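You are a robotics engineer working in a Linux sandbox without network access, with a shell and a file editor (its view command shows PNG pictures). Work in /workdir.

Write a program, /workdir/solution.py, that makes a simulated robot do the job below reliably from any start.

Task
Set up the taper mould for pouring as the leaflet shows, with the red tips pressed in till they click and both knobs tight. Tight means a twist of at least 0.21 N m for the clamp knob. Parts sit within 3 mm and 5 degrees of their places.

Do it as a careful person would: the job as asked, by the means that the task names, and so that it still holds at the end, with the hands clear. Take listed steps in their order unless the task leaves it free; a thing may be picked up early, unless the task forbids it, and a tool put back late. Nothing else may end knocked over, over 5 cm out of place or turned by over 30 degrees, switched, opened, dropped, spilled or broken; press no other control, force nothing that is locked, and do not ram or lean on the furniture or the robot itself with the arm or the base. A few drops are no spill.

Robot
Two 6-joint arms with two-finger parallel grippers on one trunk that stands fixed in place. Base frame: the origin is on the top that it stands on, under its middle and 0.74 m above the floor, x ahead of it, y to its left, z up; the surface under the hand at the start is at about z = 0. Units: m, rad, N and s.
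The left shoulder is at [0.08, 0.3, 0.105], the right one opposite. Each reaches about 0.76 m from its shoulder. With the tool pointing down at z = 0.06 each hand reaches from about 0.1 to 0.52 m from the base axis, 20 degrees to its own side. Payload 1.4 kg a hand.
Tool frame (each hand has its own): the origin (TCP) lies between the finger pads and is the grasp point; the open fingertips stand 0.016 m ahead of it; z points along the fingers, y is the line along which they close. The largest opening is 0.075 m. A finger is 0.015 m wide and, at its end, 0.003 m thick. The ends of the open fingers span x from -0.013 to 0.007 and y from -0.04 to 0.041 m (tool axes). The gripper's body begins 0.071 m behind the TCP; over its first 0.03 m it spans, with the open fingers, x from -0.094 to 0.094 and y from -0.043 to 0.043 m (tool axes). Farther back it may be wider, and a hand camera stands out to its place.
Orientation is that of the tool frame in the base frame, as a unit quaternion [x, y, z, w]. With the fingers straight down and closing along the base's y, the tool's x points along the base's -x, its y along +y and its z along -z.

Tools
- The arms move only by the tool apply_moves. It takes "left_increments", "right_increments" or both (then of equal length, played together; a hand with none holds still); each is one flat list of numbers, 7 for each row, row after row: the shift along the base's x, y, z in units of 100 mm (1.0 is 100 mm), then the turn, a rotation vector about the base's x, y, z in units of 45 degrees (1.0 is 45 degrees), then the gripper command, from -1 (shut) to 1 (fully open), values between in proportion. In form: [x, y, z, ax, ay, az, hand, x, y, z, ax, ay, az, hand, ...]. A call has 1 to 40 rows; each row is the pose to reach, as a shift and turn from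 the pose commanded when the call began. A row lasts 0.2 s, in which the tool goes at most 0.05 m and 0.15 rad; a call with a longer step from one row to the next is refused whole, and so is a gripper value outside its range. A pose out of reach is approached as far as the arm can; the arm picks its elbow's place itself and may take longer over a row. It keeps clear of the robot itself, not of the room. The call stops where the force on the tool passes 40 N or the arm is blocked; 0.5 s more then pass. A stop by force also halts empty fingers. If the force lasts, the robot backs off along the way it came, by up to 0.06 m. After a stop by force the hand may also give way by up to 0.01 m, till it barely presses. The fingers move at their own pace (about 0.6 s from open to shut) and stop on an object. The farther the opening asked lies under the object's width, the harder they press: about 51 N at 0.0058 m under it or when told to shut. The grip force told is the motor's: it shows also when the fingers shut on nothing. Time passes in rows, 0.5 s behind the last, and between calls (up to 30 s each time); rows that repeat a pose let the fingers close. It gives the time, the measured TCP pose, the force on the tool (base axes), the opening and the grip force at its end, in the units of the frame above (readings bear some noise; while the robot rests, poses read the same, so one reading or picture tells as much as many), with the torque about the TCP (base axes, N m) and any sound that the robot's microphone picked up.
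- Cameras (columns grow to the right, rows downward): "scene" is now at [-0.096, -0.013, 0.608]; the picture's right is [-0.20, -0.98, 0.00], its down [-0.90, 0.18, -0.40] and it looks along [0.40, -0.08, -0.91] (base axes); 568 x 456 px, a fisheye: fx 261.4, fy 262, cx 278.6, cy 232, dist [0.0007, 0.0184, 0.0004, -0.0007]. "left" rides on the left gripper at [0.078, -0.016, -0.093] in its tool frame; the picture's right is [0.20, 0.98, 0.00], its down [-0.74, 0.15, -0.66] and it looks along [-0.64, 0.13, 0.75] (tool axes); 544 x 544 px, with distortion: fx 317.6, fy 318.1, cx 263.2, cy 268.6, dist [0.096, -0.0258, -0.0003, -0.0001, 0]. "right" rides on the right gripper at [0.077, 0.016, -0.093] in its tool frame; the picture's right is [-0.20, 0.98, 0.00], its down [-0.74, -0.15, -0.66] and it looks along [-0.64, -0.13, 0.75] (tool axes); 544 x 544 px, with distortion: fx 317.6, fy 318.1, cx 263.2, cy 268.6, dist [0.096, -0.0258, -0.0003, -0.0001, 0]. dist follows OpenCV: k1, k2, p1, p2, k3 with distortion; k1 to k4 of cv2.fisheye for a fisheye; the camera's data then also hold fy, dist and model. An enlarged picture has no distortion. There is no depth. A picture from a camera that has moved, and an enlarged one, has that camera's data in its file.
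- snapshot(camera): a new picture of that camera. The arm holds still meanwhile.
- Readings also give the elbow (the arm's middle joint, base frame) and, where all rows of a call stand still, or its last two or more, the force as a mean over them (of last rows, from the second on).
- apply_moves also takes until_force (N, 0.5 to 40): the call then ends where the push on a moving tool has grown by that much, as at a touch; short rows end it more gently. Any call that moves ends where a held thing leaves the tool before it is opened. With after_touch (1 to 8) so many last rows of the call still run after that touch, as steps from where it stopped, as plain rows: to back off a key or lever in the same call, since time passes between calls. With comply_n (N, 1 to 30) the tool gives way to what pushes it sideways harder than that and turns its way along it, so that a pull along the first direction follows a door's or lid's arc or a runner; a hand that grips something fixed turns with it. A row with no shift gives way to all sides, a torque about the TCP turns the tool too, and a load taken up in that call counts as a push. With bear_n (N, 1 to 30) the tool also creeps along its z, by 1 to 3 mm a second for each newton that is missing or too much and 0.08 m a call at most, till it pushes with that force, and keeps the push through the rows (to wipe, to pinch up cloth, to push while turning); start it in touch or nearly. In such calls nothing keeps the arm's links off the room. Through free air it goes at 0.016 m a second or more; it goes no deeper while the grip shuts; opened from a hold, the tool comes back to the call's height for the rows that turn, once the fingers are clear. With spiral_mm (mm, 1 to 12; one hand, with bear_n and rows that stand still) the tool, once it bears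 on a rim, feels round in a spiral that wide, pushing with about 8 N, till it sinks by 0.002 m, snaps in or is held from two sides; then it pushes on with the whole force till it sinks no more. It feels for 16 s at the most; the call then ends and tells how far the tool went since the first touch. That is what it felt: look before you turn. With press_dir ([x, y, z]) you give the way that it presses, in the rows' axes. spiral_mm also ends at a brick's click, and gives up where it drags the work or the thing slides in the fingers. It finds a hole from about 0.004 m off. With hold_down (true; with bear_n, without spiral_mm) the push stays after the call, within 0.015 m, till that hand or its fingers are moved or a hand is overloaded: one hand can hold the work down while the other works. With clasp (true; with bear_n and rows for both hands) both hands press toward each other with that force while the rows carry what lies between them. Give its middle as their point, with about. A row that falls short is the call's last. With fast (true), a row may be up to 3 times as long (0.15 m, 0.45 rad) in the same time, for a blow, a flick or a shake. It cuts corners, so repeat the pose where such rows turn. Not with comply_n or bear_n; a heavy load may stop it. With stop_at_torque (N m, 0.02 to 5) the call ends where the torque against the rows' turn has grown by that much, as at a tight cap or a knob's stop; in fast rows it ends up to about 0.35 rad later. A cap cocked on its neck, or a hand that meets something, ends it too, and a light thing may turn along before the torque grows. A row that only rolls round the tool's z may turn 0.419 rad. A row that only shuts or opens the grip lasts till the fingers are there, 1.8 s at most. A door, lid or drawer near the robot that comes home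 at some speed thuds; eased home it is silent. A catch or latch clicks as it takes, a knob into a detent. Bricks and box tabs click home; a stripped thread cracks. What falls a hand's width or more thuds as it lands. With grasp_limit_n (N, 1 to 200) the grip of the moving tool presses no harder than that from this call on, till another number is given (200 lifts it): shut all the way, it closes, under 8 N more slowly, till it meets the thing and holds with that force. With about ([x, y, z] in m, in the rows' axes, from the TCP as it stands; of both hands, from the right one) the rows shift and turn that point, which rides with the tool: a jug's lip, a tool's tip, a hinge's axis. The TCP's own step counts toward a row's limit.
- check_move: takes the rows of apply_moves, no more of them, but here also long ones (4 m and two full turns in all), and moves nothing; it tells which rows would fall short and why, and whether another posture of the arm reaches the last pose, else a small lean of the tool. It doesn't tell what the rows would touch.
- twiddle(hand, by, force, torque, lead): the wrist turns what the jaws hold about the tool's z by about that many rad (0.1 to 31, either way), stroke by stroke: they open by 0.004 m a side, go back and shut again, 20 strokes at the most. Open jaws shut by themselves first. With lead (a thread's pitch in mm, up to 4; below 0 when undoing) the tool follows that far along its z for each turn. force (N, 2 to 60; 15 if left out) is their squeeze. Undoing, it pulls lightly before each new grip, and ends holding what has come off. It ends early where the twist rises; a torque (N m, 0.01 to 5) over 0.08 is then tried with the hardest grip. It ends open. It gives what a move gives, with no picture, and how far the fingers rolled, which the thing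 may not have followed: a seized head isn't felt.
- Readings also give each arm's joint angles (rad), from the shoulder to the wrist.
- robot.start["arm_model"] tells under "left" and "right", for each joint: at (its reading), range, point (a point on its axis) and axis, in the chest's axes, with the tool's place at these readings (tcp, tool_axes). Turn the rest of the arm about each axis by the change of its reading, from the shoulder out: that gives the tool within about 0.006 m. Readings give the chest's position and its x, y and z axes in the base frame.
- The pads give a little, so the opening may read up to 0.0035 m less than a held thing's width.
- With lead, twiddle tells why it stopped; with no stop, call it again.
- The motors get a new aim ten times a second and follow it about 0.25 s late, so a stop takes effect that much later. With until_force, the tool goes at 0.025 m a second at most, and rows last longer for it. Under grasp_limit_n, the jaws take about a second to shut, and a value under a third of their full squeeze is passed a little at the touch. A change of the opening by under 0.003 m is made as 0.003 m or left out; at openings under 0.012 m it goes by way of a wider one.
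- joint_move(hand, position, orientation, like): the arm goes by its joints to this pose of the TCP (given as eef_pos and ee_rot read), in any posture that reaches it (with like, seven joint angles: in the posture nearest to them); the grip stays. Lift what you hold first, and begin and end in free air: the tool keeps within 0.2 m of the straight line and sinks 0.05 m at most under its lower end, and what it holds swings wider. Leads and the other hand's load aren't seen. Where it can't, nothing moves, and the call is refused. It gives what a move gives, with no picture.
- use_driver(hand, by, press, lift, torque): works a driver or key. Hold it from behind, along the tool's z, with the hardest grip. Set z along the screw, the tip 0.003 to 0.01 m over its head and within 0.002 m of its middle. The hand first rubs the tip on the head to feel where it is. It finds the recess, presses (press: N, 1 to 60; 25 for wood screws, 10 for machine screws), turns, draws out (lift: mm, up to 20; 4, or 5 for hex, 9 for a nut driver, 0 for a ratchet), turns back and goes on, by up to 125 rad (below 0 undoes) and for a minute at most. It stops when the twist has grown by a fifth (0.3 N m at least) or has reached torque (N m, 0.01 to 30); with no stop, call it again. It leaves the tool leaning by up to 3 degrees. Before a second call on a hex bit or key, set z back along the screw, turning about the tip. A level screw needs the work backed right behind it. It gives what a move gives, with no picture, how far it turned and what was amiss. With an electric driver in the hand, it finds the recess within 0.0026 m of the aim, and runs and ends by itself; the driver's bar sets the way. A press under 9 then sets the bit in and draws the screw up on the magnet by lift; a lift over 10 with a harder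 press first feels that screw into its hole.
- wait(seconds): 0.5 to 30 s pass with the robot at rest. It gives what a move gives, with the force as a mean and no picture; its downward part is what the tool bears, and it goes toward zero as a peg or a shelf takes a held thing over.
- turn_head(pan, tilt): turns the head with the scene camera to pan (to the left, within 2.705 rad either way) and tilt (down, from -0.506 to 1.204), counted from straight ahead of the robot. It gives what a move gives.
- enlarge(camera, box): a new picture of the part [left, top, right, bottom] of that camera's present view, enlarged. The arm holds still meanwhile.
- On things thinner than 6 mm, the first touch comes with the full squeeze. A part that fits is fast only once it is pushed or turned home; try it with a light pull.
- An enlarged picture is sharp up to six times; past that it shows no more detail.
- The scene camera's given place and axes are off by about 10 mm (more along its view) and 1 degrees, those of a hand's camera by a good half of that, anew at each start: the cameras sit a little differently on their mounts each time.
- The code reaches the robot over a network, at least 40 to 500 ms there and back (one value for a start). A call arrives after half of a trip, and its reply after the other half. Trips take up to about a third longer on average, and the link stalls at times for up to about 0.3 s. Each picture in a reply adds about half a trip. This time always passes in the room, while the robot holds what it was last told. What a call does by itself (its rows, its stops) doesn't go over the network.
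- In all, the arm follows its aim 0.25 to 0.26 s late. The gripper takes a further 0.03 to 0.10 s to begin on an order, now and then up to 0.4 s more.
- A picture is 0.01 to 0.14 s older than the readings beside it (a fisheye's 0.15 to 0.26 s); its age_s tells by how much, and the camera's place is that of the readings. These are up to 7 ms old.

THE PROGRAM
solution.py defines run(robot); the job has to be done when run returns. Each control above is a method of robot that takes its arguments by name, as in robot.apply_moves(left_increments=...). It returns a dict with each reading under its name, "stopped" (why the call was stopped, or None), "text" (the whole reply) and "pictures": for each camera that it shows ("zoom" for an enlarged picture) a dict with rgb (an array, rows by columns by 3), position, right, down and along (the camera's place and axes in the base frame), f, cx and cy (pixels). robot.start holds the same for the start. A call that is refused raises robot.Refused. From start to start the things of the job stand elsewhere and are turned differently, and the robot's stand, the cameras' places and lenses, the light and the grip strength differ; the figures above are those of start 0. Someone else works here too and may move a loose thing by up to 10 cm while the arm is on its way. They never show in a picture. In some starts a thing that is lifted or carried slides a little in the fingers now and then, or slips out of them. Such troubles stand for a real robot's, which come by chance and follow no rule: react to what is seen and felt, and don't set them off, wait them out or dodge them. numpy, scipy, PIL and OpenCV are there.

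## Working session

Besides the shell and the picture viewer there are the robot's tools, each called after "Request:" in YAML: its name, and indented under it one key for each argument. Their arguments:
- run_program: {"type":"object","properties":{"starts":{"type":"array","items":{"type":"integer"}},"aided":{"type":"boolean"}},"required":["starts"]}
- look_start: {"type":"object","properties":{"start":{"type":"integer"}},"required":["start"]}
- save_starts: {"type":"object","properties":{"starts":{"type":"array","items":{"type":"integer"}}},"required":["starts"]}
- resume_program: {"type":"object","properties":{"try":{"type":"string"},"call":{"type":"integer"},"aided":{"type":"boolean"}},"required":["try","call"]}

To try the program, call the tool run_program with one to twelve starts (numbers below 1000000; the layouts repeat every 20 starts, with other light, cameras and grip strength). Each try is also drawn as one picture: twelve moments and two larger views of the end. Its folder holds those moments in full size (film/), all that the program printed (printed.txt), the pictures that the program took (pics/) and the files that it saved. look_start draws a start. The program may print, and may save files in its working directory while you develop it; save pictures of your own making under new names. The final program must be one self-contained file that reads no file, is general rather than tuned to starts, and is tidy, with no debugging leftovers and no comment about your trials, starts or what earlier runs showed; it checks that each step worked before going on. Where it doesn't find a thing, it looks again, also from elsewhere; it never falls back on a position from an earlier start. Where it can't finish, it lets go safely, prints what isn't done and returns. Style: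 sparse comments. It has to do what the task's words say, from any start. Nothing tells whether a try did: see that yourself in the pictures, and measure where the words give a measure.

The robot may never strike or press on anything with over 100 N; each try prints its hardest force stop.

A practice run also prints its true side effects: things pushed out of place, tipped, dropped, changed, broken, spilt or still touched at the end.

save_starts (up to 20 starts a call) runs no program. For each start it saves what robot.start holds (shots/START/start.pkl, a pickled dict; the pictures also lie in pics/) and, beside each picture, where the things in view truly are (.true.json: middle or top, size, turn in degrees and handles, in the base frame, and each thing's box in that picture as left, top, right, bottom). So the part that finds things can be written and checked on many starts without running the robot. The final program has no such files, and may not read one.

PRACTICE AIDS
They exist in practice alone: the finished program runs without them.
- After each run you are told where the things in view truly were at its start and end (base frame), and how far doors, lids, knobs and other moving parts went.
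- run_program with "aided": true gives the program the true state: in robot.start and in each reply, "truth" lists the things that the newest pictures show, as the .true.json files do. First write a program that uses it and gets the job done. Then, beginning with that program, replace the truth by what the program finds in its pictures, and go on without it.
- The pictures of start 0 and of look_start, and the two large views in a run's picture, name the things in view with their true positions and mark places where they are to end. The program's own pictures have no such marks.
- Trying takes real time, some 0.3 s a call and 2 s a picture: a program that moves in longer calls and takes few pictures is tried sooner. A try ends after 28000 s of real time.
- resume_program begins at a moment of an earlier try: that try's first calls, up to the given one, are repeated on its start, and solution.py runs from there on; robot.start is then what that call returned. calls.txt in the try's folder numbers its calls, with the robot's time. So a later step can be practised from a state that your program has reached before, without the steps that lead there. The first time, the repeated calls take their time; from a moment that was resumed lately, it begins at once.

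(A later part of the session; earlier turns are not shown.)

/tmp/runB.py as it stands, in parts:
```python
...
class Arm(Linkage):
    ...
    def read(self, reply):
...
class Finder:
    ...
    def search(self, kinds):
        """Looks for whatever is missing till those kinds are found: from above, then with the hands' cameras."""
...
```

```bash
cd /workdir; for s in 80 82 84 88 91 92 93 94 95 97 98 99; do echo "== $s"; grep -E "TROUBLE|LOST|RELAY|SCREWED|####|STOPPED" runs/038_start$s/notes.txt | grep -v "stopped in row.*twist\|torque" | cut -c1-200; done
```

```text
== 80
[256 160s] ==== RELAY tip right 6.460218111953493 [0.2  0.04] 0.0 0.0 lean 46
[717 1011s] SCREWED False 123.90103817252857 turned 1861.8074242609207
[785 1263s] SCREWED False 122.70207222786053 turned 2205.3501412767655
[803 1323s] SCREWED True 123.03610560124314 turned 249.1005805302051
[904 1454s] SCREWED True 122.13164408396443 turned 164.28330544207714
[918 1481s] SCREWED True 123.03010747781727 turned 1.727459546651655
[1222 1961s] STOPPED right 
[1222 1961s] !!!! TROUBLE it found no way there; nothing moved
[1252 2015s] !!!! TROUBLE the pin or its place is not seen
[1285 2077s] !!!! TROUBLE the pin block is not where it was
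[1305 2097s] STOPPED left ['the left forearm leant on something, up to 34 N', 'hardest press of base, trunk or arm so far: 31 N', 'stops so far: 1', 'stopped in row 11 (left hand): the arm was blocked
[1305 2097s] !!!! TROUBLE the arm was stopped
[1325 2114s] STOPPED left ['the left forearm leant on something, up to 14 N', 'hardest press of base, trunk or arm so far: 31 N', 'stops so far: 2', 'stopped in row 9 (left hand): the arm was blocked 
[1325 2114s] !!!! TROUBLE the arm was stopped
[1345 2131s] STOPPED left ['the left forearm leant on something, up to 43 N', 'hardest press of base, trunk or arm so far: 43 N', 'stops so far: 3', 'stopped in row 10 (left hand): the arm was blocked
[1345 2131s] !!!! TROUBLE the arm was stopped
[1365 2147s] STOPPED left ['the left forearm leant on something, up to 45 N', 'hardest press of base, trunk or arm so far: 45 N', 'stops so far: 4', 'stopped in row 9 (left hand): the arm was blocked 
[1365 2147s] !!!! TROUBLE the arm was stopped
[1385 2164s] STOPPED left ['the left forearm leant on something, up to 44 N', 'hardest press of base, trunk or arm so far: 45 N', 'stops so far: 5', 'stopped in row 9 (left hand): the arm was blocked 
[1385 2164s] !!!! TROUBLE the arm was stopped
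[1389 2166s] !!!! STOPPED too many troubles
== 82
[293 331s] ==== RELAY tip left 7.704006811568798 [ 0.2  -0.04] 0.0 0.0 lean 20
[639 1050s] SCREWED False 123.89983324349504 turned 1861.9520833522383
[709 1305s] SCREWED False 122.70131392110319 turned 2206.964400143663
[785 1448s] SCREWED True 122.64921990722978 turned 360.17664084439576
[860 1552s] SCREWED True 122.25304730116221 turned 129.10078654300514
[875 1582s] SCREWED True 122.6428348509544 turned 1.838896207306817
[1136 2026s] !!!! TROUBLE the pin doesn't go in
== 84
[178 265s] #### LAYING tip right 3.2831098427276215 [0.11 0.09] -59.99999999999999 lean 28
[257 296s] ==== RELAY tip left 10.538850559108056 [0.16 0.12] -120.00000000000004 25.121288780527326 lean 69
[626 994s] SCREWED False 123.90004591776432 turned 1861.869403950833
[711 1272s] SCREWED False 122.70307768737617 turned 2229.67659607377
[802 1425s] SCREWED True 122.64477033976112 turned 361.51936646492186
[870 1515s] SCREWED True 122.28811753458302 turned 119.5085240044258
[885 1543s] SCREWED True 122.64077165848103 turned 1.1516202086667704
[992 1710s] !!!! TROUBLE the pin is not right down
[1332 2264s] !!!! TROUBLE there is no place for the pin
== 88
[284 373s] ==== RELAY tip left 5.729804902312297 [0.24 0.04] 0.0 0.0 lean 10
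[633 1132s] SCREWED False 123.90110814620833 turned 1861.6975864943229
[701 1396s] SCREWED False 122.70098134263878 turned 2207.106543003857
[749 1511s] SCREWED True 122.68162678407995 turned 351.2106322929726
[831 1635s] SCREWED True 122.25599224387959 turned 128.15686044265016
[846 1664s] SCREWED True 122.67418280951115 turned 2.1438646758134
[913 1777s] !!!! TROUBLE the pin block is not where it was
[982 1896s] !!!! TROUBLE the pin is not where it was
== 91
[117 226s] !!!! TROUBLE the tip is not right down
[319 475s] ==== RELAY bridge right 17.786193104222974 [ 0.16 -0.12] 119.99999999999999 0.0 lean 0
[494 830s] #### LAYING tube left 14.66159549371458 [0.18 0.08] -120.00000000000004 lean 75
[676 866s] ==== RELAY tube left 31.18707338646685 [0.2 0.1] 150.0 89.60157764733512 lean 85
[679 994s] !!!! TROUBLE the tube is not where it was
[860 1005s] ==== RELAY tube left 31.189376251363488 [0.14 0.08] 59.99999999999999 89.55988866111994 lean 85
[863 1134s] !!!! TROUBLE the tube is not where it was
[956 1150s] ==== RELAY tube left 30.837773365512398 [0.18 0.08] 59.99999999999999 89.53742318986029 lean 85
[959 1228s] !!!! TROUBLE the tube is not where it was
[1131 1240s] ==== RELAY tube left 34.546987752490104 [ 0.14 -0.  ] 119.99999999999999 89.52088184916819 lean 85
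[1134 1363s] !!!! TROUBLE the tube is not where it was
[1277 1374s] ==== RELAY tube left 37.20135913734836 [0.14 0.08] 59.99999999999999 89.5059273158791 lean 85
[1280 1480s] !!!! TROUBLE the tube is not where it was
[1424 1495s] ==== RELAY tube left 30.315547388225845 [0.2  0.07] 90.0 89.49497769838992 lean 84
[1425 1596s] STOPPED left 
[1426 1597s] !!!! TROUBLE the arm was stopped
[1597 1601s] ==== RELAY tube left 30.854026759059927 [0.2  0.07] 90.0 89.50139436884038 lean 85
[1600 1720s] !!!! TROUBLE the tube is not where it was
[1610 1734s] !!!! STOPPED too many troubles
== 92
[247 156s] ==== RELAY tip left 7.970538927598174 [0.32 0.28] 0.0 0.0 lean 10
[397 441s] !!!! TROUBLE the brace is not gripped
[425 470s] #### SKEW brace 0.8
[701 947s] SCREWED False 123.90040832050326 turned 1861.516362951954
[786 1220s] SCREWED False 122.7007769695008 turned 2230.2773113118146
[845 1326s] SCREWED True 122.6820013696515 turned 350.9012018453079
[955 1457s] SCREWED True 122.08245311358598 turned 178.07727050346676
[970 1483s] SCREWED True 122.67650361386855 turned 1.5833536654916711
== 93
[566 915s] SCREWED False 123.89838384854653 turned 1861.7490037494642
[622 924s] ==== RELAY knob right 11.000027778023663 [ 0.28 -0.2 ] 0.0 0.0 lean 28
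[701 1214s] SCREWED False 122.69920636300506 turned 2207.613106530075
[749 1315s] SCREWED True 122.69064223822384 turned 347.8295837729357
[869 1461s] SCREWED True 122.0945319088126 turned 174.1462428074287
[887 1488s] SCREWED True 122.6847923011966 turned 1.684781863847906
== 94
[84 119s] STOPPED left ['heard: thud', 'stopped in row 7 (left hand): the held thing left the tool; the commanded pose is now the measured one']
[84 119s] !!!! TROUBLE the arm was stopped
[84 119s] LOST tip [0.41 0.48 0.17] [([0.293, 0.309, 0.012], 0), ([0.328, 0.504, 0.012], 0)]
[284 265s] ==== RELAY tip left 21.460499736030663 [0.23 0.31] -120.00000000000001 91.38707105377425 lean 111
[382 300s] ==== RELAY tip left 8.765751937888995 [ 0.16 -0.08] -150.00000000000003 22.805101566623577 lean 54
[493 349s] ==== RELAY tip right 21.716986458747233 [ 0.11 -0.13] -150.0 113.3729117019948 lean 159
[540 459s] ==== RELAY tip right 8.827265271196344 [ 0.24 -0.32] 59.99999999999999 21.96030306336958 lean 53
[564 518s] !!!! TROUBLE the tip lies otherwise than it seemed
[665 526s] ==== RELAY tip right 21.86514597172491 [ 0.21 -0.09] -60.00000000000001 113.35986736191958 lean 159
[706 615s] ==== RELAY tip right 9.885141063902598 [ 0.16 -0.04] 29.999999999999996 22.324862484621782 lean 66
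[775 719s] #### SKEW brace -0.8
[1055 1185s] SCREWED False 123.8997472470478 turned 1857.8785002531183
[1125 1420s] SCREWED False 122.70168235006076 turned 2207.61301172693
[1205 1549s] SCREWED True 122.68968369527664 turned 348.49830291009226
[1284 1640s] SCREWED True 122.22188452890524 turned 138.1817724927905
[1299 1666s] SCREWED True 122.68164985592537 turned 2.3137457331667832
[1422 1832s] !!!! TROUBLE the pin is not where it was
== 95
[498 621s] #### SKEW trough 0.8
[529 654s] !!!! TROUBLE the knob is not where it was
[622 877s] SCREWED False 123.9014760920355 turned 1848.6547373842093
[691 1124s] SCREWED False 122.70267905838655 turned 2205.7599363984095
[759 1216s] SCREWED True 123.04461936315248 turned 246.77473791831156
[842 1318s] SCREWED True 122.10687765314508 turned 171.590804709544
[862 1341s] SCREWED True 123.03672528358513 turned 2.2734949153959683
[1032 1570s] !!!! TROUBLE the pin is not where it was
== 97
[241 282s] ==== RELAY tip left 6.0945336987370275 [ 0.32 -0.  ] 0.0 0.0 lean 20
[323 396s] !!!! TROUBLE the tip is not right down
[731 1097s] SCREWED False 123.90177813020973 turned 1879.7018991964642
[810 1280s] !!!! TROUBLE the knob has come off its post
[834 1287s] !!!! TROUBLE the knob is out of reach
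[840 1287s] !!!! TROUBLE the knob is out of reach
[846 1287s] !!!! TROUBLE the knob is out of reach
[852 1287s] !!!! TROUBLE the knob is out of reach
[858 1287s] !!!! TROUBLE the knob is out of reach
[864 1287s] !!!! TROUBLE the knob is out of reach
[870 1287s] !!!! STOPPED too many troubles
== 98
[224 277s] ==== RELAY tip left 7.374780149876617 [ 0.32 -0.  ] 0.0 0.0 lean 0
[634 979s] SCREWED False 123.92313277805526 turned 1877.3976544814773
[641 989s] #### LAYING knob right 6.75490306343368 [ 0.36 -0.34] 90.0 lean 46
[671 1020s] !!!! TROUBLE the knob is out of reach
[677 1020s] !!!! TROUBLE the knob is out of reach
[683 1020s] !!!! TROUBLE the knob is out of reach
[689 1020s] !!!! TROUBLE the knob is out of reach
[695 1020s] !!!! TROUBLE the knob is out of reach
[701 1020s] !!!! TROUBLE the knob is out of reach
[707 1020s] !!!! TROUBLE the knob is out of reach
[713 1020s] !!!! TROUBLE the knob is out of reach
[719 1020s] !!!! STOPPED too many troubles
== 99
[531 941s] SCREWED False 123.90348472995021 turned 1861.10791443166
[601 1174s] SCREWED False 122.70724076791075 turned 2206.5227408316
[640 1270s] SCREWED True 122.6537727203128 turned 359.9170587755718
[751 1422s] SCREWED True 122.09884157763507 turned 175.21896679939172
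[763 1445s] SCREWED True 122.6487001558507 turned 1.4608985650839124
[774 1473s] #### SKEW bridge 1.5
[884 1676s] !!!! TROUBLE the pin doesn't go in
[959 1783s] !!!! TROUBLE the pin block is not where it was
[1063 1939s] !!!! TROUBLE no pin is found
[1134 1946s] ==== RELAY pin left 22.621574655746414 [ 0.28 -0.3 ] 90.0 87.65610672137451 lean 53
[1137 2067s] !!!! TROUBLE the pin lies otherwise than it seemed
[1204 2175s] !!!! TROUBLE the pin is not where it was
[1243 2246s] !!!! TROUBLE the pin is not where it was
[1280 2316s] !!!! TROUBLE the pin is not where it was
[1347 2423s] !!!! TROUBLE the pin is not where it was
[1355 2432s] !!!! STOPPED too many troubles
```

View /workdir/runs/038_start80/film.png

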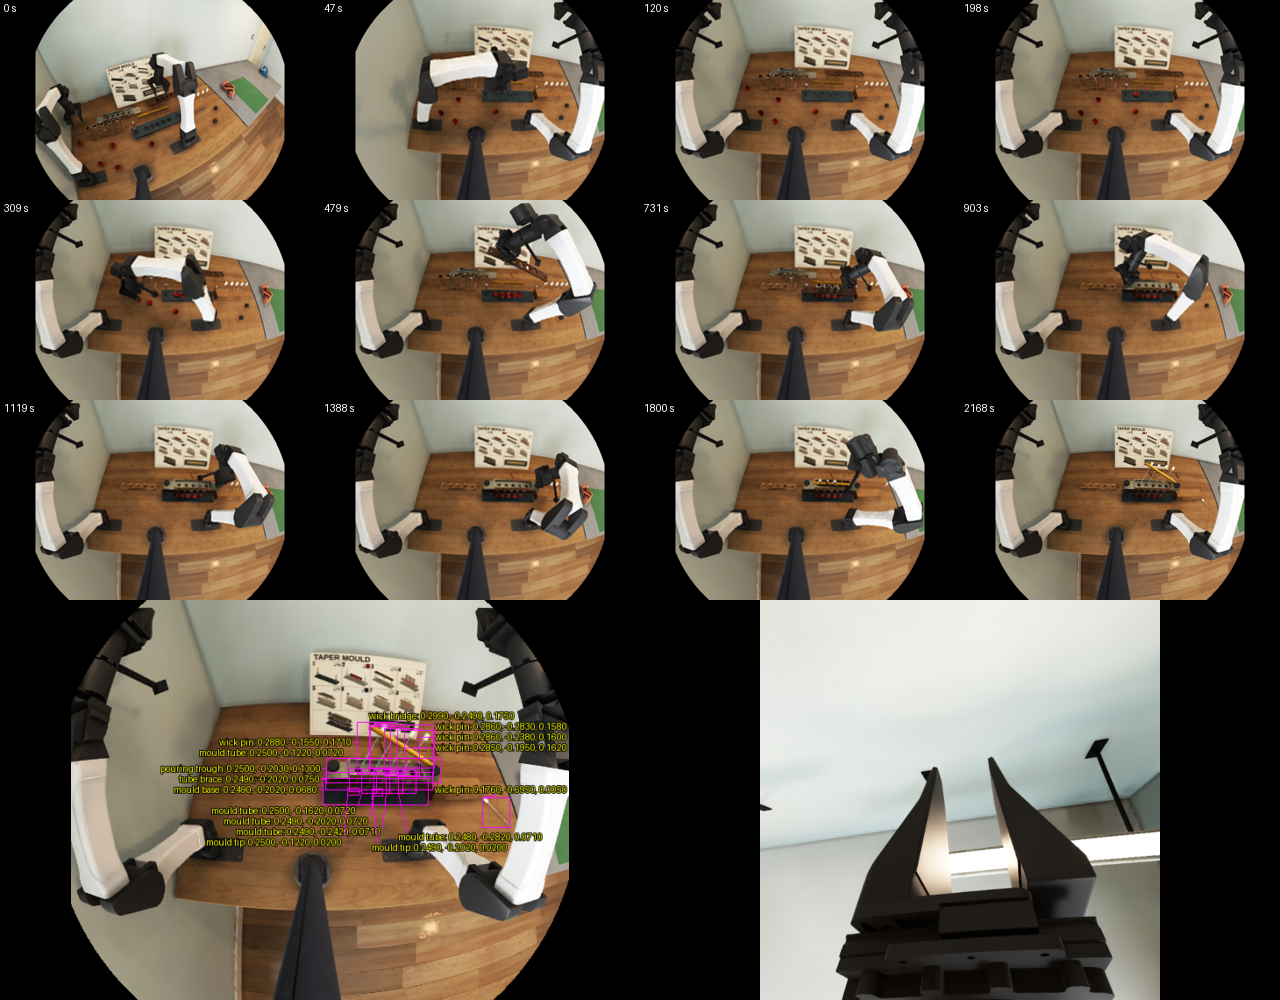

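```bash
cd /workdir && n=$(grep -n "PLAN pin" runs/038_start80/notes.txt | tail -3); echo "$n"; awk -F'[][ ]' '$2>=1130 && $2<=1305' runs/038_start80/notes.txt | grep -v "see#" | cut -c1-200
```

```text
1186:[1099 1754s] ==== PLAN pin right cost 12.5 lean 63 -0.04
1250:[1150 1826s] ==== PLAN pin right cost 13.8 lean 46 -0.08
1402:[1282 2074s] ==== PLAN pin right cost 15.5 lean 54 -0.08
[1130 1805s]   lower 0 [  1.5   0.1 119.9] [ 0.1 -0.8 -0.2] F [0.1, 0.6, 1.4] Mz 0.04 gap 12.8  true [0.252, -0.242, 0.211] [0.134, 0.288] 2
[1131 1807s]   lower 0 [  2.   -0.2 104.9] [ 0.1 -1.  -0.2] F [-0.4, -0.2, 1.2] Mz 0.02 gap 12.8  true [0.252, -0.242, 0.195] [0.118, 0.273] 2
[1132 1809s]   lower 0 [ 1.8  0.3 87.4] [ 0.1 -0.7 -0.1] F [-1.5, 0.7, 1.3] Mz 0.0 gap 12.8  true [0.251, -0.242, 0.178] [0.101, 0.255] 2
[1133 1811s]   lower 0 [ 1.5  0.6 70.1] [ 0.2 -0.9 -0. ] F [-0.7, 0.6, 0.9] Mz 0.0 gap 12.8  true [0.251, -0.242, 0.161] [0.084, 0.238] 2
[1134 1813s]   lower 0 [ 2.   1.  52.6] [ 0.3 -0.9  0.1] F [-1.1, 0.9, 0.7] Mz -0.03 gap 12.8  true [0.251, -0.242, 0.144] [0.066, 0.221] 2
[1135 1815s]   lower 0 [ 3.6  0.9 34.4] [ 0.3 -1.1  0.4] F [-0.2, -0.6, 0.8] Mz 0.11 gap 12.8  true [0.25, -0.241, 0.126] [0.049, 0.204] 2
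[1136 1817s]   lower 0 [ 4.3  1.9 15.7] [ 0.5 -1.3  0.6] F [-0.8, 0.7, 1.6] Mz -0.01 gap 12.8  true [0.25, -0.241, 0.108] [0.03, 0.185] 3
[1137 1819s]   lower 0 [3.4 1.8 0.6] [ 0.3 -0.9  0.8] F [-3.6, 0.4, 3.3] Mz 0.01 gap 12.8  true [0.249, -0.241, 0.093] [0.015, 0.17] 2
[1138 1820s]   lower 1 [2.8 1.6 0.4] [ 0.2 -0.7  0.8] F [-8.0, 0.4, 7.0] Mz 0.06 gap 12.8  true [0.249, -0.241, 0.092] [0.015, 0.17] 2
[1142 1822s] down [4.3 2.6 1.5] [ 0.6 -1.3  1.3] F [-3.2, 1.5, -0.2] Mz -0.01 gap 12.8  true [0.249, -0.241, 0.092] [0.015, 0.169] 2
[1144 1826s] released [ 4.5  2.3 -1.8] [ 0.6 -1.2  1.3] F [1.1, -1.0, -1.0] Mz 0.02 gap 22.7  true [0.25, -0.242, 0.089] [0.012, 0.166] 0
[1144 1826s] SEATED pin 
[1147 1826s] barred right [ 0.04 -0.87  2.37  0.98  1.48 -0.09] [0.41]
[1150 1826s] ==== PLAN pin right cost 13.8 lean 46 -0.08
[1150 1826s] travel right tries 0 cost 12 rows 11 hit 0.0
[1152 1832s]     pin [ 277.5 -586.3   85.2] yaw 93.8 tilt 0.4 sd [0.4 0.5 0.2] true [ 266. -589.   85.] -87.0 1
[1154 1835s] at grip [-0.21  1.15  0.88]
[1155 1837s] shut 12.8 41.4
[1157 1840s] in hand [-1.1  -0.02  3.55] [-0.13  0.66  0.09] gap 12.8 true [0.265, -0.587, 0.135] [0.058, 0.213] 2
[1157 1840s] travel right tries 0 cost 13 rows 11 hit 0.0
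[1162 1846s] hover [  0.7   1.7 143.3] [ 0.5 -0.9 -0.2] F [0.6, 0.3, 1.8] Mz -0.04 gap 12.8  true [0.252, -0.284, 0.233] [0.156, 0.31] 1
[1163 1850s]   land [ -3.3   1.8 133.5] [ 0.1  0.6 -0.3] F [-0.4, -0.3, 2.7] Mz 0.04 gap 12.8  true [0.253, -0.285, 0.223] [0.146, 0.3] 0
[1164 1852s]   lower 0 [ -7.1  -1.3 128.5] [-0.2  1.2 -0.1] F [0.4, 0.3, 1.8] Mz 0.03 gap 12.8  true [0.256, -0.283, 0.219] [0.142, 0.296] 1
[1165 1854s]   lower 2 [ -6.2  -0.7 119.7] [-0.   0.5 -0.2] F [2.1, -0.4, 1.2] Mz 0.0 gap 12.8  true [0.257, -0.284, 0.21] [0.132, 0.287] 0
[1166 1856s]   lower 1 [ -8.2  -0.6 111.4] [-0.2  1.3 -0.4] F [0.0, -0.8, 5.2] Mz -0.05 gap 12.8  true [0.257, -0.283, 0.202] [0.125, 0.279] 1
[1167 1858s]   lower 5 [-12.2  -2.8 109.7] [-0.7  2.6 -0.4] F [0.3, 0.1, 10.6] Mz -0.02 gap 12.8  true [0.257, -0.283, 0.202] [0.125, 0.279] 1
[1169 1867s] felt [-10.9  -1.4 110. ] [-0.1  0.8 -0.5] F [1.7, 1.0, -1.3] Mz -0.05 gap 12.8  true [0.259, -0.284, 0.201] [0.124, 0.279] 1
[1170 1869s]   lower 0 [-12.9  -2.3 110.4] [-0.8  2.3 -0.3] F [1.2, 0.4, 6.3] Mz -0.04 gap 12.8  true [0.258, -0.285, 0.201] [0.124, 0.278] 0
[1171 1871s]   lower 6 [-12.3  -1.2 109.2] [-0.3  1.6 -0.5] F [1.6, -1.0, 3.7] Mz -0.02 gap 12.8  true [0.258, -0.284, 0.201] [0.124, 0.278] 1
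[1175 1872s] down [ -8.2   0.4 109.9] [ 0.4  0.  -0.4] F [-0.7, -0.5, 0.3] Mz 0.01 gap 12.8  true [0.259, -0.284, 0.201] [0.124, 0.278] 1
[1179 1878s] hover [  0.3   2.8 143. ] [ 0.6 -0.8 -0.4] F [0.8, 0.5, 1.3] Mz -0.04 gap 12.8  true [0.252, -0.285, 0.233] [0.156, 0.31] 2
[1180 1882s]   land [ -3.4   1.6 132.7] [-0.   0.6 -0.5] F [0.1, 0.9, 2.6] Mz -0.05 gap 12.8  true [0.253, -0.285, 0.223] [0.146, 0.3] 0
[1181 1883s]   lower 0 [ -6.5  -2.6 127. ] [-0.5  1.  -0.3] F [0.9, -1.1, 2.1] Mz 0.02 gap 12.8  true [0.257, -0.282, 0.217] [0.14, 0.295] 0
[1182 1885s]   lower 2 [ -6.6  -0.7 119.9] [-0.   0.7 -0.1] F [1.7, -0.1, 1.7] Mz -0.06 gap 12.8  true [0.258, -0.283, 0.21] [0.133, 0.287] 0
[1183 1887s]   lower 3 [ -6.7   0.7 110.7] [ 0.1  0.7 -0.1] F [1.9, 0.2, 6.6] Mz -0.03 gap 12.8  true [0.257, -0.284, 0.202] [0.125, 0.279] 1
[1184 1890s]   lower 4 [-13.9  -3.5 109.4] [-1.   2.9 -0.6] F [-0.5, -0.4, 8.0] Mz -0.02 gap 12.8  true [0.258, -0.284, 0.202] [0.125, 0.279] 1
[1186 1899s] felt [-11.5  -1.7 109.7] [-0.2  1.  -0.2] F [2.2, 0.8, -1.3] Mz -0.02 gap 12.8  true [0.259, -0.284, 0.202] [0.124, 0.279] 1
[1187 1900s]   lower 0 [-11.6  -2.1 110.1] [-0.6  2.2 -0.1] F [0.7, -0.5, 5.3] Mz -0.04 gap 12.8  true [0.258, -0.284, 0.201] [0.124, 0.279] 1
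[1188 1902s]   lower 6 [-10.8  -1.3 108.8] [-0.2  1.  -0.9] F [2.0, -0.1, 1.8] Mz -0.01 gap 12.8  true [0.259, -0.284, 0.201] [0.124, 0.278] 1
[1192 1904s] down [-10.2   1.6 109.9] [ 1.2  0.6 -1.1] F [-1.0, -0.2, 0.8] Mz 0.06 gap 12.8  true [0.259, -0.284, 0.201] [0.124, 0.278] 1
[1196 1910s] hover [  1.8   1.8 143.1] [ 0.1 -1.4 -0.5] F [0.1, -1.0, 1.1] Mz -0.02 gap 12.8  true [0.251, -0.285, 0.233] [0.155, 0.31] 2
[1197 1914s]   land [ -3.3   3.  132.5] [ 0.4  0.4 -0.5] F [0.2, -1.8, 3.5] Mz 0.02 gap 12.8  true [0.253, -0.286, 0.223] [0.146, 0.3] 0
[1198 1915s]   lower 0 [ -7.   -1.4 128.3] [-0.4  1.1 -0.2] F [0.1, -0.7, 1.5] Mz 0.01 gap 12.8  true [0.256, -0.283, 0.219] [0.142, 0.297] 1
[1199 1917s]   lower 3 [ -5.4  -0.1 121.4] [-0.   0.3 -0.4] F [1.4, -1.6, 2.1] Mz 0.05 gap 12.8  true [0.257, -0.284, 0.213] [0.136, 0.29] 1
[1200 1919s]   lower 2 [ -5.4   0.2 111.3] [ 0.2  0.4 -0.1] F [1.1, -0.3, 3.9] Mz 0.03 gap 12.8  true [0.257, -0.284, 0.202] [0.125, 0.279] 1
[1201 1921s]   lower 2 [-13.8  -3.9 109.7] [-0.9  3.1 -0.2] F [-0.6, -0.3, 8.2] Mz -0.02 gap 12.8  true [0.258, -0.283, 0.202] [0.125, 0.279] 0
[1203 1930s] felt [-11.   -1.6 109.1] [-0.2  0.8 -0. ] F [2.0, 0.1, -0.4] Mz -0.01 gap 12.8  true [0.259, -0.285, 0.201] [0.124, 0.278] 1
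[1204 1932s]   lower 0 [-11.5  -1.7 109.6] [-0.6  2.  -0.8] F [1.0, -1.2, 4.6] Mz 0.0 gap 12.8  true [0.258, -0.285, 0.201] [0.124, 0.278] 0
[1205 1934s]   lower 6 [-10.7  -1.2 109. ] [-0.1  1.3  0.1] F [1.3, 0.4, 3.1] Mz -0.01 gap 12.8  true [0.258, -0.284, 0.201] [0.124, 0.278] 1
[1209 1935s] down [ -7.9   0.4 109.5] [ 0.7 -0.1  0.2] F [-0.4, -0.1, -0.2] Mz 0.02 gap 12.8  true [0.258, -0.284, 0.201] [0.124, 0.278] 1
[1213 1941s] hover [ -0.3   1.6 142.5] [ 0.1 -0.6 -0.5] F [0.1, -0.3, 2.7] Mz 0.0 gap 12.8  true [0.252, -0.284, 0.233] [0.156, 0.31] 1
[1214 1945s]   land [  0.8  -0.6 128.7] [-0.2 -0.6 -0.3] F [0.3, -1.1, 1.3] Mz -0.02 gap 12.8  true [0.251, -0.282, 0.22] [0.142, 0.297] 1
[1215 1947s]   lower 0 [  0.8   0.6 119.7] [ 0.1 -0.5 -0.2] F [0.8, 0.4, 2.2] Mz 0.04 gap 12.8  true [0.251, -0.283, 0.211] [0.134, 0.288] 1
[1216 1948s]   lower 0 [  0.9   1.1 104.4] [ 0.3 -0.6  0.2] F [0.2, -1.2, 2.0] Mz 0.03 gap 12.8  true [0.251, -0.282, 0.196] [0.119, 0.273] 1
[1217 1950s]   lower 0 [ 1.1  0.7 87. ] [ 0.  -0.5 -0.3] F [0.3, -0.4, 0.7] Mz 0.02 gap 12.8  true [0.251, -0.282, 0.178] [0.101, 0.255] 1
[1218 1952s]   lower 0 [ 1.9  1.1 69.3] [ 0.2 -0.7 -0.4] F [0.0, 0.4, 0.7] Mz 0.01 gap 12.8  true [0.25, -0.282, 0.161] [0.083, 0.238] 1
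[1219 1954s]   lower 0 [ 2.8  1.4 51.6] [ 0.4 -1.  -0.1] F [-0.5, 0.1, 1.7] Mz 0.02 gap 12.8  true [0.25, -0.282, 0.143] [0.065, 0.22] 1
[1220 1956s]   lower 0 [ 3.2  1.1 33.9] [ 0.2 -0.9 -0. ] F [-0.7, 0.9, 1.1] Mz -0.01 gap 12.8  true [0.25, -0.282, 0.125] [0.048, 0.202] 1
[1221 1959s]   lower 0 [ 4.2  2.4 14.7] [ 0.4 -1.2 -0.4] F [-0.6, 0.2, 2.1] Mz 0.01 gap 12.8  true [0.249, -0.282, 0.106] [0.028, 0.183] 1
[1222 1961s] STOPPED right 
[1222 1961s] !!!! TROUBLE it found no way there; nothing moved
[1222 1961s] travel right tries 3 cost 29 rows 16 hit 0.0
[1227 1966s] travel right tries 0 cost 10 rows 9 hit 0.0
[1232 1974s] hover [ -4.   -3.5 143.2] [-0.8  1.2  0.3] F [1.0, 0.2, 1.5] Mz 0.0 gap 12.2 
[1233 1978s]   land [ -4.1  -7.6 135.3] [-1.8  0.9 -0.5] F [-0.8, 1.8, -0.2] Mz -0.06 gap 12.2 
[1234 1980s]   lower 0 [ -3.7  -2.2 130.2] [-0.6  0.8 -0.1] F [0.0, -0.1, 1.8] Mz -0.06 gap 12.2 
[1235 1981s]   lower 2 [  1.2   3.  119.8] [ 0.7 -0.2  0.1] F [0.2, -0.3, -0.4] Mz -0.04 gap 12.2 
[1236 1984s]   lower 0 [ -1.8  -8.3 108.5] [-1.8  0.3 -0.2] F [0.3, 1.2, 1.0] Mz 0.0 gap 12.2 
[1237 1986s]   lower 3 [ 4.   4.5 86.4] [ 1.2 -0.6  0.4] F [-1.1, -0.6, 1.6] Mz 0.05 gap 12.2 
[1238 1988s]   lower 0 [-4.6 -5.6 75.1] [-0.9  0.9 -0.1] F [0.3, 1.0, 1.0] Mz 0.03 gap 12.2 
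[1239 1991s]   lower 3 [ 3.5  6.4 52.5] [ 1.5 -0.6  0.3] F [1.8, 0.9, 1.2] Mz -0.01 gap 12.2 
[1240 1993s]   lower 0 [-4.2 -7.6 41.5] [-1.5  0.6 -0.4] F [-1.0, 1.2, 1.8] Mz -0.01 gap 12.2 
[1241 1995s]   lower 4 [ 4.9  6.2 18.4] [ 1.5 -0.7  0.5] F [1.2, 0.0, 1.0] Mz 0.01 gap 12.2 
[1242 1997s]   lower 0 [-4.4 -7.8  9.4] [-1.3  0.9  0.1] F [-0.8, 1.6, 1.9] Mz 0.0 gap 12.2 
[1243 1999s]   lower 5 [ 5.5  9.5 -7.2] [ 1.7 -0.9  0.4] F [-0.9, 0.6, 3.5] Mz 0.04 gap 12.2 
[1247 2000s] down [ 4.   8.9 -4.7] [ 1.3 -0.5 -0.4] F [-0.6, -1.4, -0.5] Mz -0.03 gap 12.2 
[1252 2015s] !!!! TROUBLE the pin or its place is not seen
[1252 2015s] travel right tries 0 cost 10 rows 9 hit 0.0
[1257 2020s] travel right tries 0 cost 12 rows 11 hit 0.0
[1260 2031s]   lower 0 [-4.1 -2.7 49.9] [-0.3  0.7  0. ] F [0.3, -0.7, 1.8] Mz -0.02 gap 12.2 
[1261 2033s]   lower 1 [ 2.1  0.2 35.2] [ 0.3 -0.5  0.1] F [1.5, -0.6, 0.8] Mz -0.03 gap 12.2 
[1262 2035s]   lower 0 [-3.4 -2.8 20.7] [-0.2  0.3  0.2] F [1.4, 0.2, -0.2] Mz -0.03 gap 12.2 
[1263 2037s]   lower 1 [ 3.4  0.5 -0.3] [ 0.4 -0.7  0.2] F [0.7, -1.1, 0.8] Mz 0.0 gap 12.2 
[1264 2038s]   lower 0 [-4.6 -3.2 -0.3] [-0.3  0.7  0. ] F [0.7, -1.5, 1.2] Mz -0.03 gap 12.2 
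[1266 2048s] felt [ 14.7   7.2 -16. ] [ 1.5 -2.9 -0. ] F [-1.2, 1.5, -1.0] Mz -0.05 gap 12.2 
[1267 2049s]   lower 0 [ -3.8  -2.9 -17. ] [-0.2  0.6  0. ] F [-0.2, -1.7, 0.6] Mz 0.03 gap 12.2 
[1269 2057s] travel right tries 0 cost 2 rows 1 hit 0.0
[1272 2061s]   lower 0 [-3.4 -2.7 47.8] [-0.1  0.6  0.2] F [0.8, -0.8, 0.9] Mz -0.01 gap 12.2 
[1273 2063s]   lower 1 [ 1.6  0.7 32.4] [ 0.4 -0.5  0.1] F [1.9, -1.1, 1.5] Mz -0.02 gap 12.2 
[1274 2065s]   lower 0 [-3.1 -2.5 16.5] [-0.1  0.3  0.2] F [0.5, -0.8, 1.7] Mz -0.03 gap 12.2 
[1275 2068s]   lower 0 [-2.1 -2.8 -0.1] [-0.3  0.1 -0. ] F [1.0, -1.9, 1.5] Mz 0.03 gap 12.2 
[1276 2069s]   lower 0 [-2.9 -2.1 -2.3] [-0.1  0.3  0.3] F [2.0, -1.5, 1.2] Mz 0.0 gap 12.2 
[1277 2070s]   lower 1 [ 0.5 -1.2 -8.3] [-0.1 -0.3 -0.1] F [1.4, -0.9, 1.6] Mz 0.02 gap 12.2 
[1282 2074s] ==== PLAN pin right cost 15.5 lean 54 -0.08
[1282 2074s] travel right tries 0 cost 2 rows 1 hit 0.0
[1285 2077s] !!!! TROUBLE the pin block is not where it was
[1285 2077s] travel right tries 0 cost 12 rows 12 hit 0.0
[1304 2082s] travel left tries 3 cost 41 rows 16 hit 0.0
[1305 2097s] STOPPED left ['the left forearm leant on something, up to 34 N', 'hardest press of base, trunk or arm so far: 31 N', 'stops so far: 1', 'stopped in row 11 (left hand): the arm was blocked
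[1305 2097s] !!!! TROUBLE the arm was stopped
[1305 2097s] travel left tries 0 cost 15 rows 7 hit 0.0
```

```bash
cd /workdir && cat dev/calls.py; cd dev; python3 calls.py 038_start80 1218 1226 | cut -c1-600
```

```text
import sys; sys.path.insert(0,'/workdir/dev')
import pickle,numpy as np
np.set_printoptions(precision=1,suppress=True,linewidth=200)
f=open(f'/workdir/runs/{sys.argv[1]}/log.pkl','rb'); a,b=int(sys.argv[2]),int(sys.argv[3]); base=None
while True:
    try: e=pickle.load(f)
    except EOFError: break
    if a<=e['n']<=b and e['name']=='apply_moves':
        r,kw=e['r'],e['kw']; h='left' if 'left_increments' in kw else 'right'; rows=np.reshape(kw[h+'_increments'],(-1,7))
        print(e['n'],'%.1f'%r['time'],h[0],len(rows),'d',rows[-1,:3]*100,rows[-1,3:6]*45,'g %.2f'%rows[-1,6],{k:v for k,v in kw.items() if 'incr' not in k} or '','pos',np.array(r[h+'_eef_pos'])*1000,'F',r[h+'_ft_force'],'M',r[h+'_moment'],'gap %.1f'%(r[h+'_finger_gap']*1000),r[h+'_grip_force'],r['stopped'] or '')
1218 1952.5 r 6 d [  0.2   0.  -17.4] [-0.4 -0.1  0.5] g -1.00  pos [ 251.6 -283.6  223. ] F [0.0, 0.4, 0.7] M [0.01, 0.04, 0.01] gap 12.8 41.8 
1219 1954.5 r 6 d [  0.2   0.2 -17.6] [-0.  -0.1  0.4] g -1.00  pos [ 251.6 -283.5  205.2] F [-0.5, 0.1, 1.7] M [0.03, 0.06, 0.02] gap 12.8 42.0 
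1220 1956.5 r 6 d [  0.2  -1.7 -17.7] [ 0.   0.  -0.5] g -1.00  pos [ 251.1 -284.   187.5] F [-0.7, 0.9, 1.1] M [0.0, 0.07, -0.01] gap 12.8 41.9 
1221 1958.6 r 6 d [ -0.1   0.9 -18.1] [ 0.1  0.2 -0.4] g -1.00  pos [ 250.6 -284.   168.4] F [-0.6, 0.2, 2.1] M [-0.01, 0.08, 0.01] gap 12.8 42.0 
1222 1960.6 r 6 d [ -0.    2.3 -18.9] [ 0.3 -0.1  0.9] g -1.00  pos [ 249.9 -283.3  154. ] F [-1.3, 0.0, 2.5] M [-0.01, 0.05, -0.04] gap 12.8 42.0 
1223 1966.5 r 17 d [ 45.  -19.2 407.1] [  6.6 -62.7 -12.6] g -1.00  pos [ 304.3 -304.5  553.9] F [0.1, -1.7, -2.9] M [0.03, -0.01, 0.01] gap 12.2 37.9 
```

```bash
cd /workdir && cat > dev/pins.py <<'EOF'
import re,glob,sys
for d in sorted(glob.glob('/workdir/runs/03[348]_start*')):
    try: L=open(d+'/notes.txt').read().splitlines()
    except: continue
    on=False; out=[]
    for i,l in enumerate(L):
        if '==== PLAN' in l:
            on='PLAN pin' in l
            if on: out.append('\n   '+' '.join(l.split()[5:10])+' :')
        if not on: continue
        m=re.search(r'\] +(hover|land|felt|released) \[(.*?)\] \[(.*?)\] F \[(.*?)\]',l)
        if m:
            v=[float(a) for a in m.group(2).split()]
            if m.group(1)=='hover' and v[2]>100: out.append(f' h({v[0]:.1f},{v[1]:.1f})')
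            if m.group(1)=='land': out.append(f'l({v[0]:.1f},{v[1]:.1f},{v[2]:.0f})')
            if m.group(1)=='felt': out.append(f' FELT@{v[2]:.0f}')
        if 'TROUBLE' in l: out.append(' !'+l.split('TROUBLE')[1])
    if out: print(d[-11:],''.join(out))
EOF
python3 dev/pins.py
```

```text
033_start41 
   right cost 6.6 lean 54 : ! the pin is not where it was
   right cost 7.6 lean 54 : ! the pin is not where it was
   right cost 6.8 lean 54 : ! the pin is not where it was
   right cost 6.9 lean 54 : h(-2.4,-0.3)l(-2.2,0.2,130) FELT@2
   right cost 6.4 lean 54 : h(-1.2,3.8)l(-2.8,2.1,129)
   right cost 8.2 lean 54 : ! the pin is not where it was
   right cost 8.1 lean 54 : h(-2.8,-0.1)l(-0.5,-0.6,129)
   right cost 7.2 lean 63 : h(-1.7,3.8)l(-3.3,2.1,130)
   right cost 8.2 lean 63 : h(-1.6,4.6)l(-4.0,2.3,129)
033_start42 
   left cost 7.2 lean 63 : ! the pin is not where it was
   right cost 7.6 lean 63 : h(2.2,0.9)l(2.6,-0.4,132)
   right cost 7.1 lean 63 : ! the pin is not where it was
   right cost 7.2 lean 63 : h(-1.6,0.5)l(-3.1,1.0,131)
   right cost 6.8 lean 63 : ! the pin is not where it was
   right cost 7.0 lean 54 : ! the pin is not where it was
033_start43 
   left cost 7.4 lean 54 : h(1.6,0.3)l(-0.1,-0.2,131)
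   left cost 7.8 lean 54 : ! the pin is not where it was
   right cost 8.3 lean 63 : h(2.5,-1.5)l(0.5,0.3,132)
   right cost 7.4 lean 63 : ! the pin is not where it was
   right cost 7.2 lean 63 : h(2.1,0.3)l(1.8,0.5,129)
   right cost 7.2 lean 63 : h(1.0,1.4)l(0.7,0.8,131)
   right cost 7.0 lean 63 : h(-2.4,-0.8)l(-1.3,-0.4,130)
033_start45 
   right cost 8.5 lean 54 : h(-0.8,3.0)l(0.6,3.5,128)
   right cost 8.1 lean 63 : ! the pin is not where it was
   right cost 8.2 lean 63 : ! the pin is not where it was
   right cost 8.3 lean 63 : ! the pin is not where it was
   right cost 8.2 lean 63 : ! the pin is not where it was
   right cost 8.4 lean 63 : ! the pin is not where it was
   right cost 8.3 lean 63 : ! the pin is not where it was
033_start46 
   right cost 6.5 lean 54 : ! the pin block is not where it was
033_start47 
   right cost 6.9 lean 54 : h(-0.0,3.8)l(-2.0,0.6,129)
   right cost 6.6 lean 54 : ! the pin is not where it was
   right cost 6.7 lean 54 : h(-1.2,2.7)l(-2.1,1.2,130)
   right cost 6.2 lean 54 : h(0.8,4.3)l(-2.2,1.6,128)
   right cost 5.9 lean 54 : h(-1.8,0.6)l(-1.4,1.2,129)
   right cost 6.3 lean 54 : h(0.1,-0.4)l(-1.5,-0.3,129)
033_start49 
   right cost 6.6 lean 54 : h(4.9,0.2)l(1.1,0.8,132)
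   right cost 6.4 lean 54 : h(2.1,1.1)l(0.0,1.0,130) ! the pin is not right down
   right cost 13.6 lean 46 : ! the bridge is not where it was
   right cost 13.7 lean 46 : ! the bridge is not where it was
   right cost 14.3 lean 46 : ! the bridge is not where it was
033_start51 
   left cost 7.6 lean 63 : h(-0.6,-1.2)l(-0.2,0.8,130)
   left cost 9.2 lean 75 : h(1.9,-1.5)l(-0.2,-0.4,127)
   right cost 7.8 lean 46 : h(0.8,1.0)l(0.5,2.1,129)
   right cost 6.7 lean 54 : ! the pin is not where it was
   right cost 6.7 lean 54 : ! the pin can't be put in as it is held
   right cost 6.8 lean 46 : h(-2.1,3.2)l(-0.1,3.4,130)
   right cost 7.0 lean 54 : ! the pin block is not where it was
   right cost 10.5 lean 54 : ! the pin block is not where it was
033_start52 
   left cost 7.0 lean 63 : ! the pin is not where it was
   right cost 7.4 lean 54 : ! the pin is not where it was
   right cost 8.9 lean 54 : h(1.7,2.5)l(0.7,0.7,128)
   right cost 7.9 lean 54 : h(4.2,0.2)l(1.4,-0.4,128)
   right cost 8.2 lean 54 : h(4.0,0.8)l(1.0,-0.9,130)
   right cost 6.8 lean 54 : ! the pin is not where it was
   right cost 7.2 lean 54 : ! the pin is not where it was
   right cost 7.6 lean 63 : ! the pin block is not where it was
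   right cost 7.0 lean 54 : ! the pin is not where it was
034_start69 
   right cost 6.6 lean 54 : h(-1.0,0.1)l(-0.3,-0.2,124) FELT@2 FELT@3 FELT@2 FELT@3
   right cost 6.4 lean 54 : h(2.1,1.0)l(-1.3,0.1,127) FELT@2 FELT@2 FELT@2
   right cost 6.4 lean 54 : h(2.4,2.2)l(-0.9,1.4,129)
   right cost 6.7 lean 54 : h(3.9,4.0)l(0.0,1.5,129)
   right cost 7.0 lean 63 : h(4.0,3.4)l(0.2,1.2,130)
034_start70 
   left cost 13.1 lean 46 : h(-1.9,0.7)l(0.1,0.4,131) FELT@3 FELT@3 FELT@3
   left cost 13.2 lean 46 : h(-1.3,0.8)l(0.0,-0.2,131) FELT@2 FELT@2 FELT@2
   right cost 11.2 lean 75 : h(1.5,1.0)l(-1.8,-0.4,131)
   right cost 9.1 lean 63 : ! the pin block is not where it was
   right cost 9.9 lean 63 : h(0.8,0.9)l(0.2,1.3,124)
   right cost 7.6 lean 63 : h(1.0,-3.9)l(1.5,-0.5,134) FELT@117
034_start76 
   left cost 7.3 lean 63 : h(-0.8,-0.6)l(0.2,-0.4,131)
   right cost 7.2 lean 54 : h(-0.2,3.7)l(-0.9,1.9,131) FELT@3 FELT@3 FELT@2
   right cost 6.8 lean 54 : h(-1.8,4.3)l(-4.0,2.2,133) FELT@132 h(-2.4,3.3)l(-3.0,2.8,133) FELT@133 h(-1.1,3.4)l(-2.5,1.5,132) FELT@2 ! the pin is not right down
   right cost 8.6 lean 54 :
   right cost 6.6 lean 54 : h(-0.5,4.8)l(-1.2,0.7,132) FELT@2 FELT@3 FELT@3 FELT@2
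   right cost 6.5 lean 54 : h(-0.9,4.3)l(-2.4,1.4,132)
038_start80 
   right cost 8.6 lean 46 : h(0.4,3.6)l(0.5,1.5,132) FELT@2 FELT@3 FELT@3 FELT@3
   right cost 9.5 lean 63 : h(1.5,-1.8)l(-0.5,1.1,129)
   right cost 10.8 lean 63 : h(2.4,1.3)l(1.8,0.8,130)
   right cost 12.5 lean 63 : h(3.0,-2.8)l(2.9,-4.7,133) FELT@132 h(1.3,1.9)l(1.6,-0.3,129)
   right cost 13.8 lean 46 : h(0.7,1.7)l(-3.3,1.8,134) FELT@110 h(0.3,2.8)l(-3.4,1.6,133) FELT@110 h(1.8,1.8)l(-3.3,3.0,132) FELT@109 h(-0.3,1.6)l(0.8,-0.6,129) ! it found no way there; nothing moved h(-4.0,-3.5)l(-4.1,-7.6,135) ! the pin or its place is not seen FELT@-16
   right cost 15.5 lean 54 : ! the pin block is not where it was ! the arm was stopped ! the arm was stopped ! the arm was stopped ! the arm was stopped ! the arm was stopped
038_start82 
   left cost 7.2 lean 63 : h(-4.1,-0.6)l(-1.7,-0.2,133)
   right cost 7.2 lean 63 : h(2.6,-2.7)l(-0.5,-3.3,134) FELT@132 h(0.8,-0.1)l(2.4,0.3,124)
   right cost 6.9 lean 54 : h(-4.2,2.3)l(-5.2,0.3,133) FELT@115 h(-3.3,3.0)l(-0.9,0.6,127) FELT@2
   right cost 6.6 lean 54 : h(-1.5,-1.6)l(-5.7,0.4,133) FELT@133 h(-4.2,0.9)l(-4.9,-0.5,133) FELT@133 h(-4.0,0.5)l(-6.2,0.2,132) FELT@132 h(-3.5,1.7)l(-5.5,0.9,132) FELT@132 FELT@42 ! the pin doesn't go in
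   right cost 6.7 lean 54 : h(-3.5,-3.5)l(-4.8,-3.7,132) FELT@132 h(-3.8,0.2)l(-1.5,-0.8,128)
   right cost 6.5 lean 54 : h(1.7,5.3)l(-1.1,-0.8,129)
038_start84 
   right cost 7.1 lean 54 : h(-0.6,2.2)l(-1.7,1.7,131) FELT@2 FELT@3 FELT@3 FELT@3 ! the pin is not right down
   right cost 8.8 lean 54 :
   right cost 6.6 lean 54 : h(-3.1,-0.1)l(-2.8,1.0,130) FELT@2 FELT@3 FELT@2 FELT@3
   right cost 6.4 lean 54 : h(0.9,2.0)l(0.7,1.0,129) FELT@2 FELT@2 FELT@2
   right cost 6.1 lean 54 : h(0.2,7.6)l(-3.4,4.2,133) FELT@122 FELT@3 FELT@3 FELT@3
   right cost 6.0 lean 54 : h(0.3,6.8)l(-4.4,5.2,132) FELT@120 h(-3.2,8.5)l(-6.6,6.7,128) FELT@111 h(-2.7,5.8)l(-5.0,5.3,130) FELT@111 h(-2.7,8.1)l(-5.8,7.8,129) FELT@111 FELT@40 FELT@35 ! there is no place for the pin h(15.4,36.4)l(-3.2,2.0,130)
038_start88 
   left cost 7.0 lean 63 : h(-2.4,-2.3)l(-0.6,-0.3,131)
   right cost 7.0 lean 63 : ! the pin block is not where it was
   right cost 7.2 lean 63 : h(0.5,0.7)l(-0.6,0.3,134)
   right cost 6.6 lean 54 : h(-4.7,-2.9)l(-1.0,-0.4,132)
   right cost 6.5 lean 54 : ! the pin is not where it was
   right cost 7.1 lean 63 : h(-1.7,4.0)l(-0.4,0.6,132)
   right cost 7.4 lean 54 : h(-2.7,0.2)l(-2.9,0.6,133) FELT@2
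038_start92 
   left cost 7.0 lean 63 : h(1.5,3.5)l(0.4,0.7,130)
   right cost 7.3 lean 54 : h(1.3,4.6)l(0.6,2.3,129)
   right cost 7.4 lean 54 : h(-2.1,2.6)l(-2.7,2.0,133) FELT@132 h(-0.5,3.5)l(-2.0,1.9,131)
   right cost 8.1 lean 54 : h(-0.7,2.1)l(-0.3,0.6,130)
   right cost 9.0 lean 46 : h(0.3,1.3)l(-0.9,0.8,131)
038_start93 
   right cost 7.0 lean 54 : h(3.3,4.2)l(0.1,0.9,128)
   right cost 6.7 lean 54 : h(1.1,2.3)l(1.1,1.0,129)
   right cost 6.4 lean 54 : h(0.3,1.3)l(-1.3,1.5,132) FELT@2 FELT@2 FELT@2
   right cost 6.1 lean 54 : h(-2.9,4.5)l(-2.2,0.7,131)
   right cost 6.1 lean 54 : h(-1.9,1.7)l(-1.8,1.6,131)
038_start94 
   left cost 6.7 lean 63 : h(0.5,-1.5)l(0.6,1.1,130)
   right cost 6.9 lean 54 : h(1.2,-0.5)l(-0.3,0.7,126)
   right cost 6.6 lean 54 : h(-2.2,-2.2)l(-0.8,-0.5,127)
   right cost 6.4 lean 54 : ! the pin is not where it was
   right cost 6.7 lean 54 : h(-3.5,0.5)l(-2.6,-1.0,131)
   right cost 7.4 lean 63 : h(-2.7,-0.4)l(-0.8,1.9,129)
038_start95 
   right cost 7.4 lean 63 : h(1.1,-0.9)l(1.8,0.1,132) FELT@1
   right cost 6.8 lean 54 : h(2.9,-2.5)l(2.2,0.1,129)
   right cost 6.6 lean 54 : h(-2.0,1.6)l(-2.7,2.4,133)
   right cost 6.2 lean 54 : h(-2.1,6.4)l(-2.8,1.5,132)
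   right cost 6.1 lean 54 : ! the pin is not where it was
   right cost 6.7 lean 46 : h(-2.2,3.2)l(-1.9,0.4,133) FELT@2 FELT@2 FELT@3 FELT@2
038_start99 
   left cost 7.6 lean 54 : h(2.7,-1.1)l(2.3,-2.7,134) FELT@133 h(4.5,-3.0)l(1.7,-1.3,130) FELT@110 h(2.9,-1.1)l(2.2,-0.1,130) FELT@4 h(0.6,-1.8)l(1.9,-0.9,130) FELT@128 ! the pin doesn't go in
   left cost 9.2 lean 54 : ! the pin block is not where it was ! no pin is found
   left cost 21.9 lean 53 : ! the pin lies otherwise than it seemed
   left cost 11.9 lean 66 : ! the pin is not where it was
   right cost 13.4 lean 77 : ! the pin is not where it was
   left cost 12.9 lean 77 : ! the pin is not where it was
   left cost 12.4 lean 66 : ! the pin is not where it was
```

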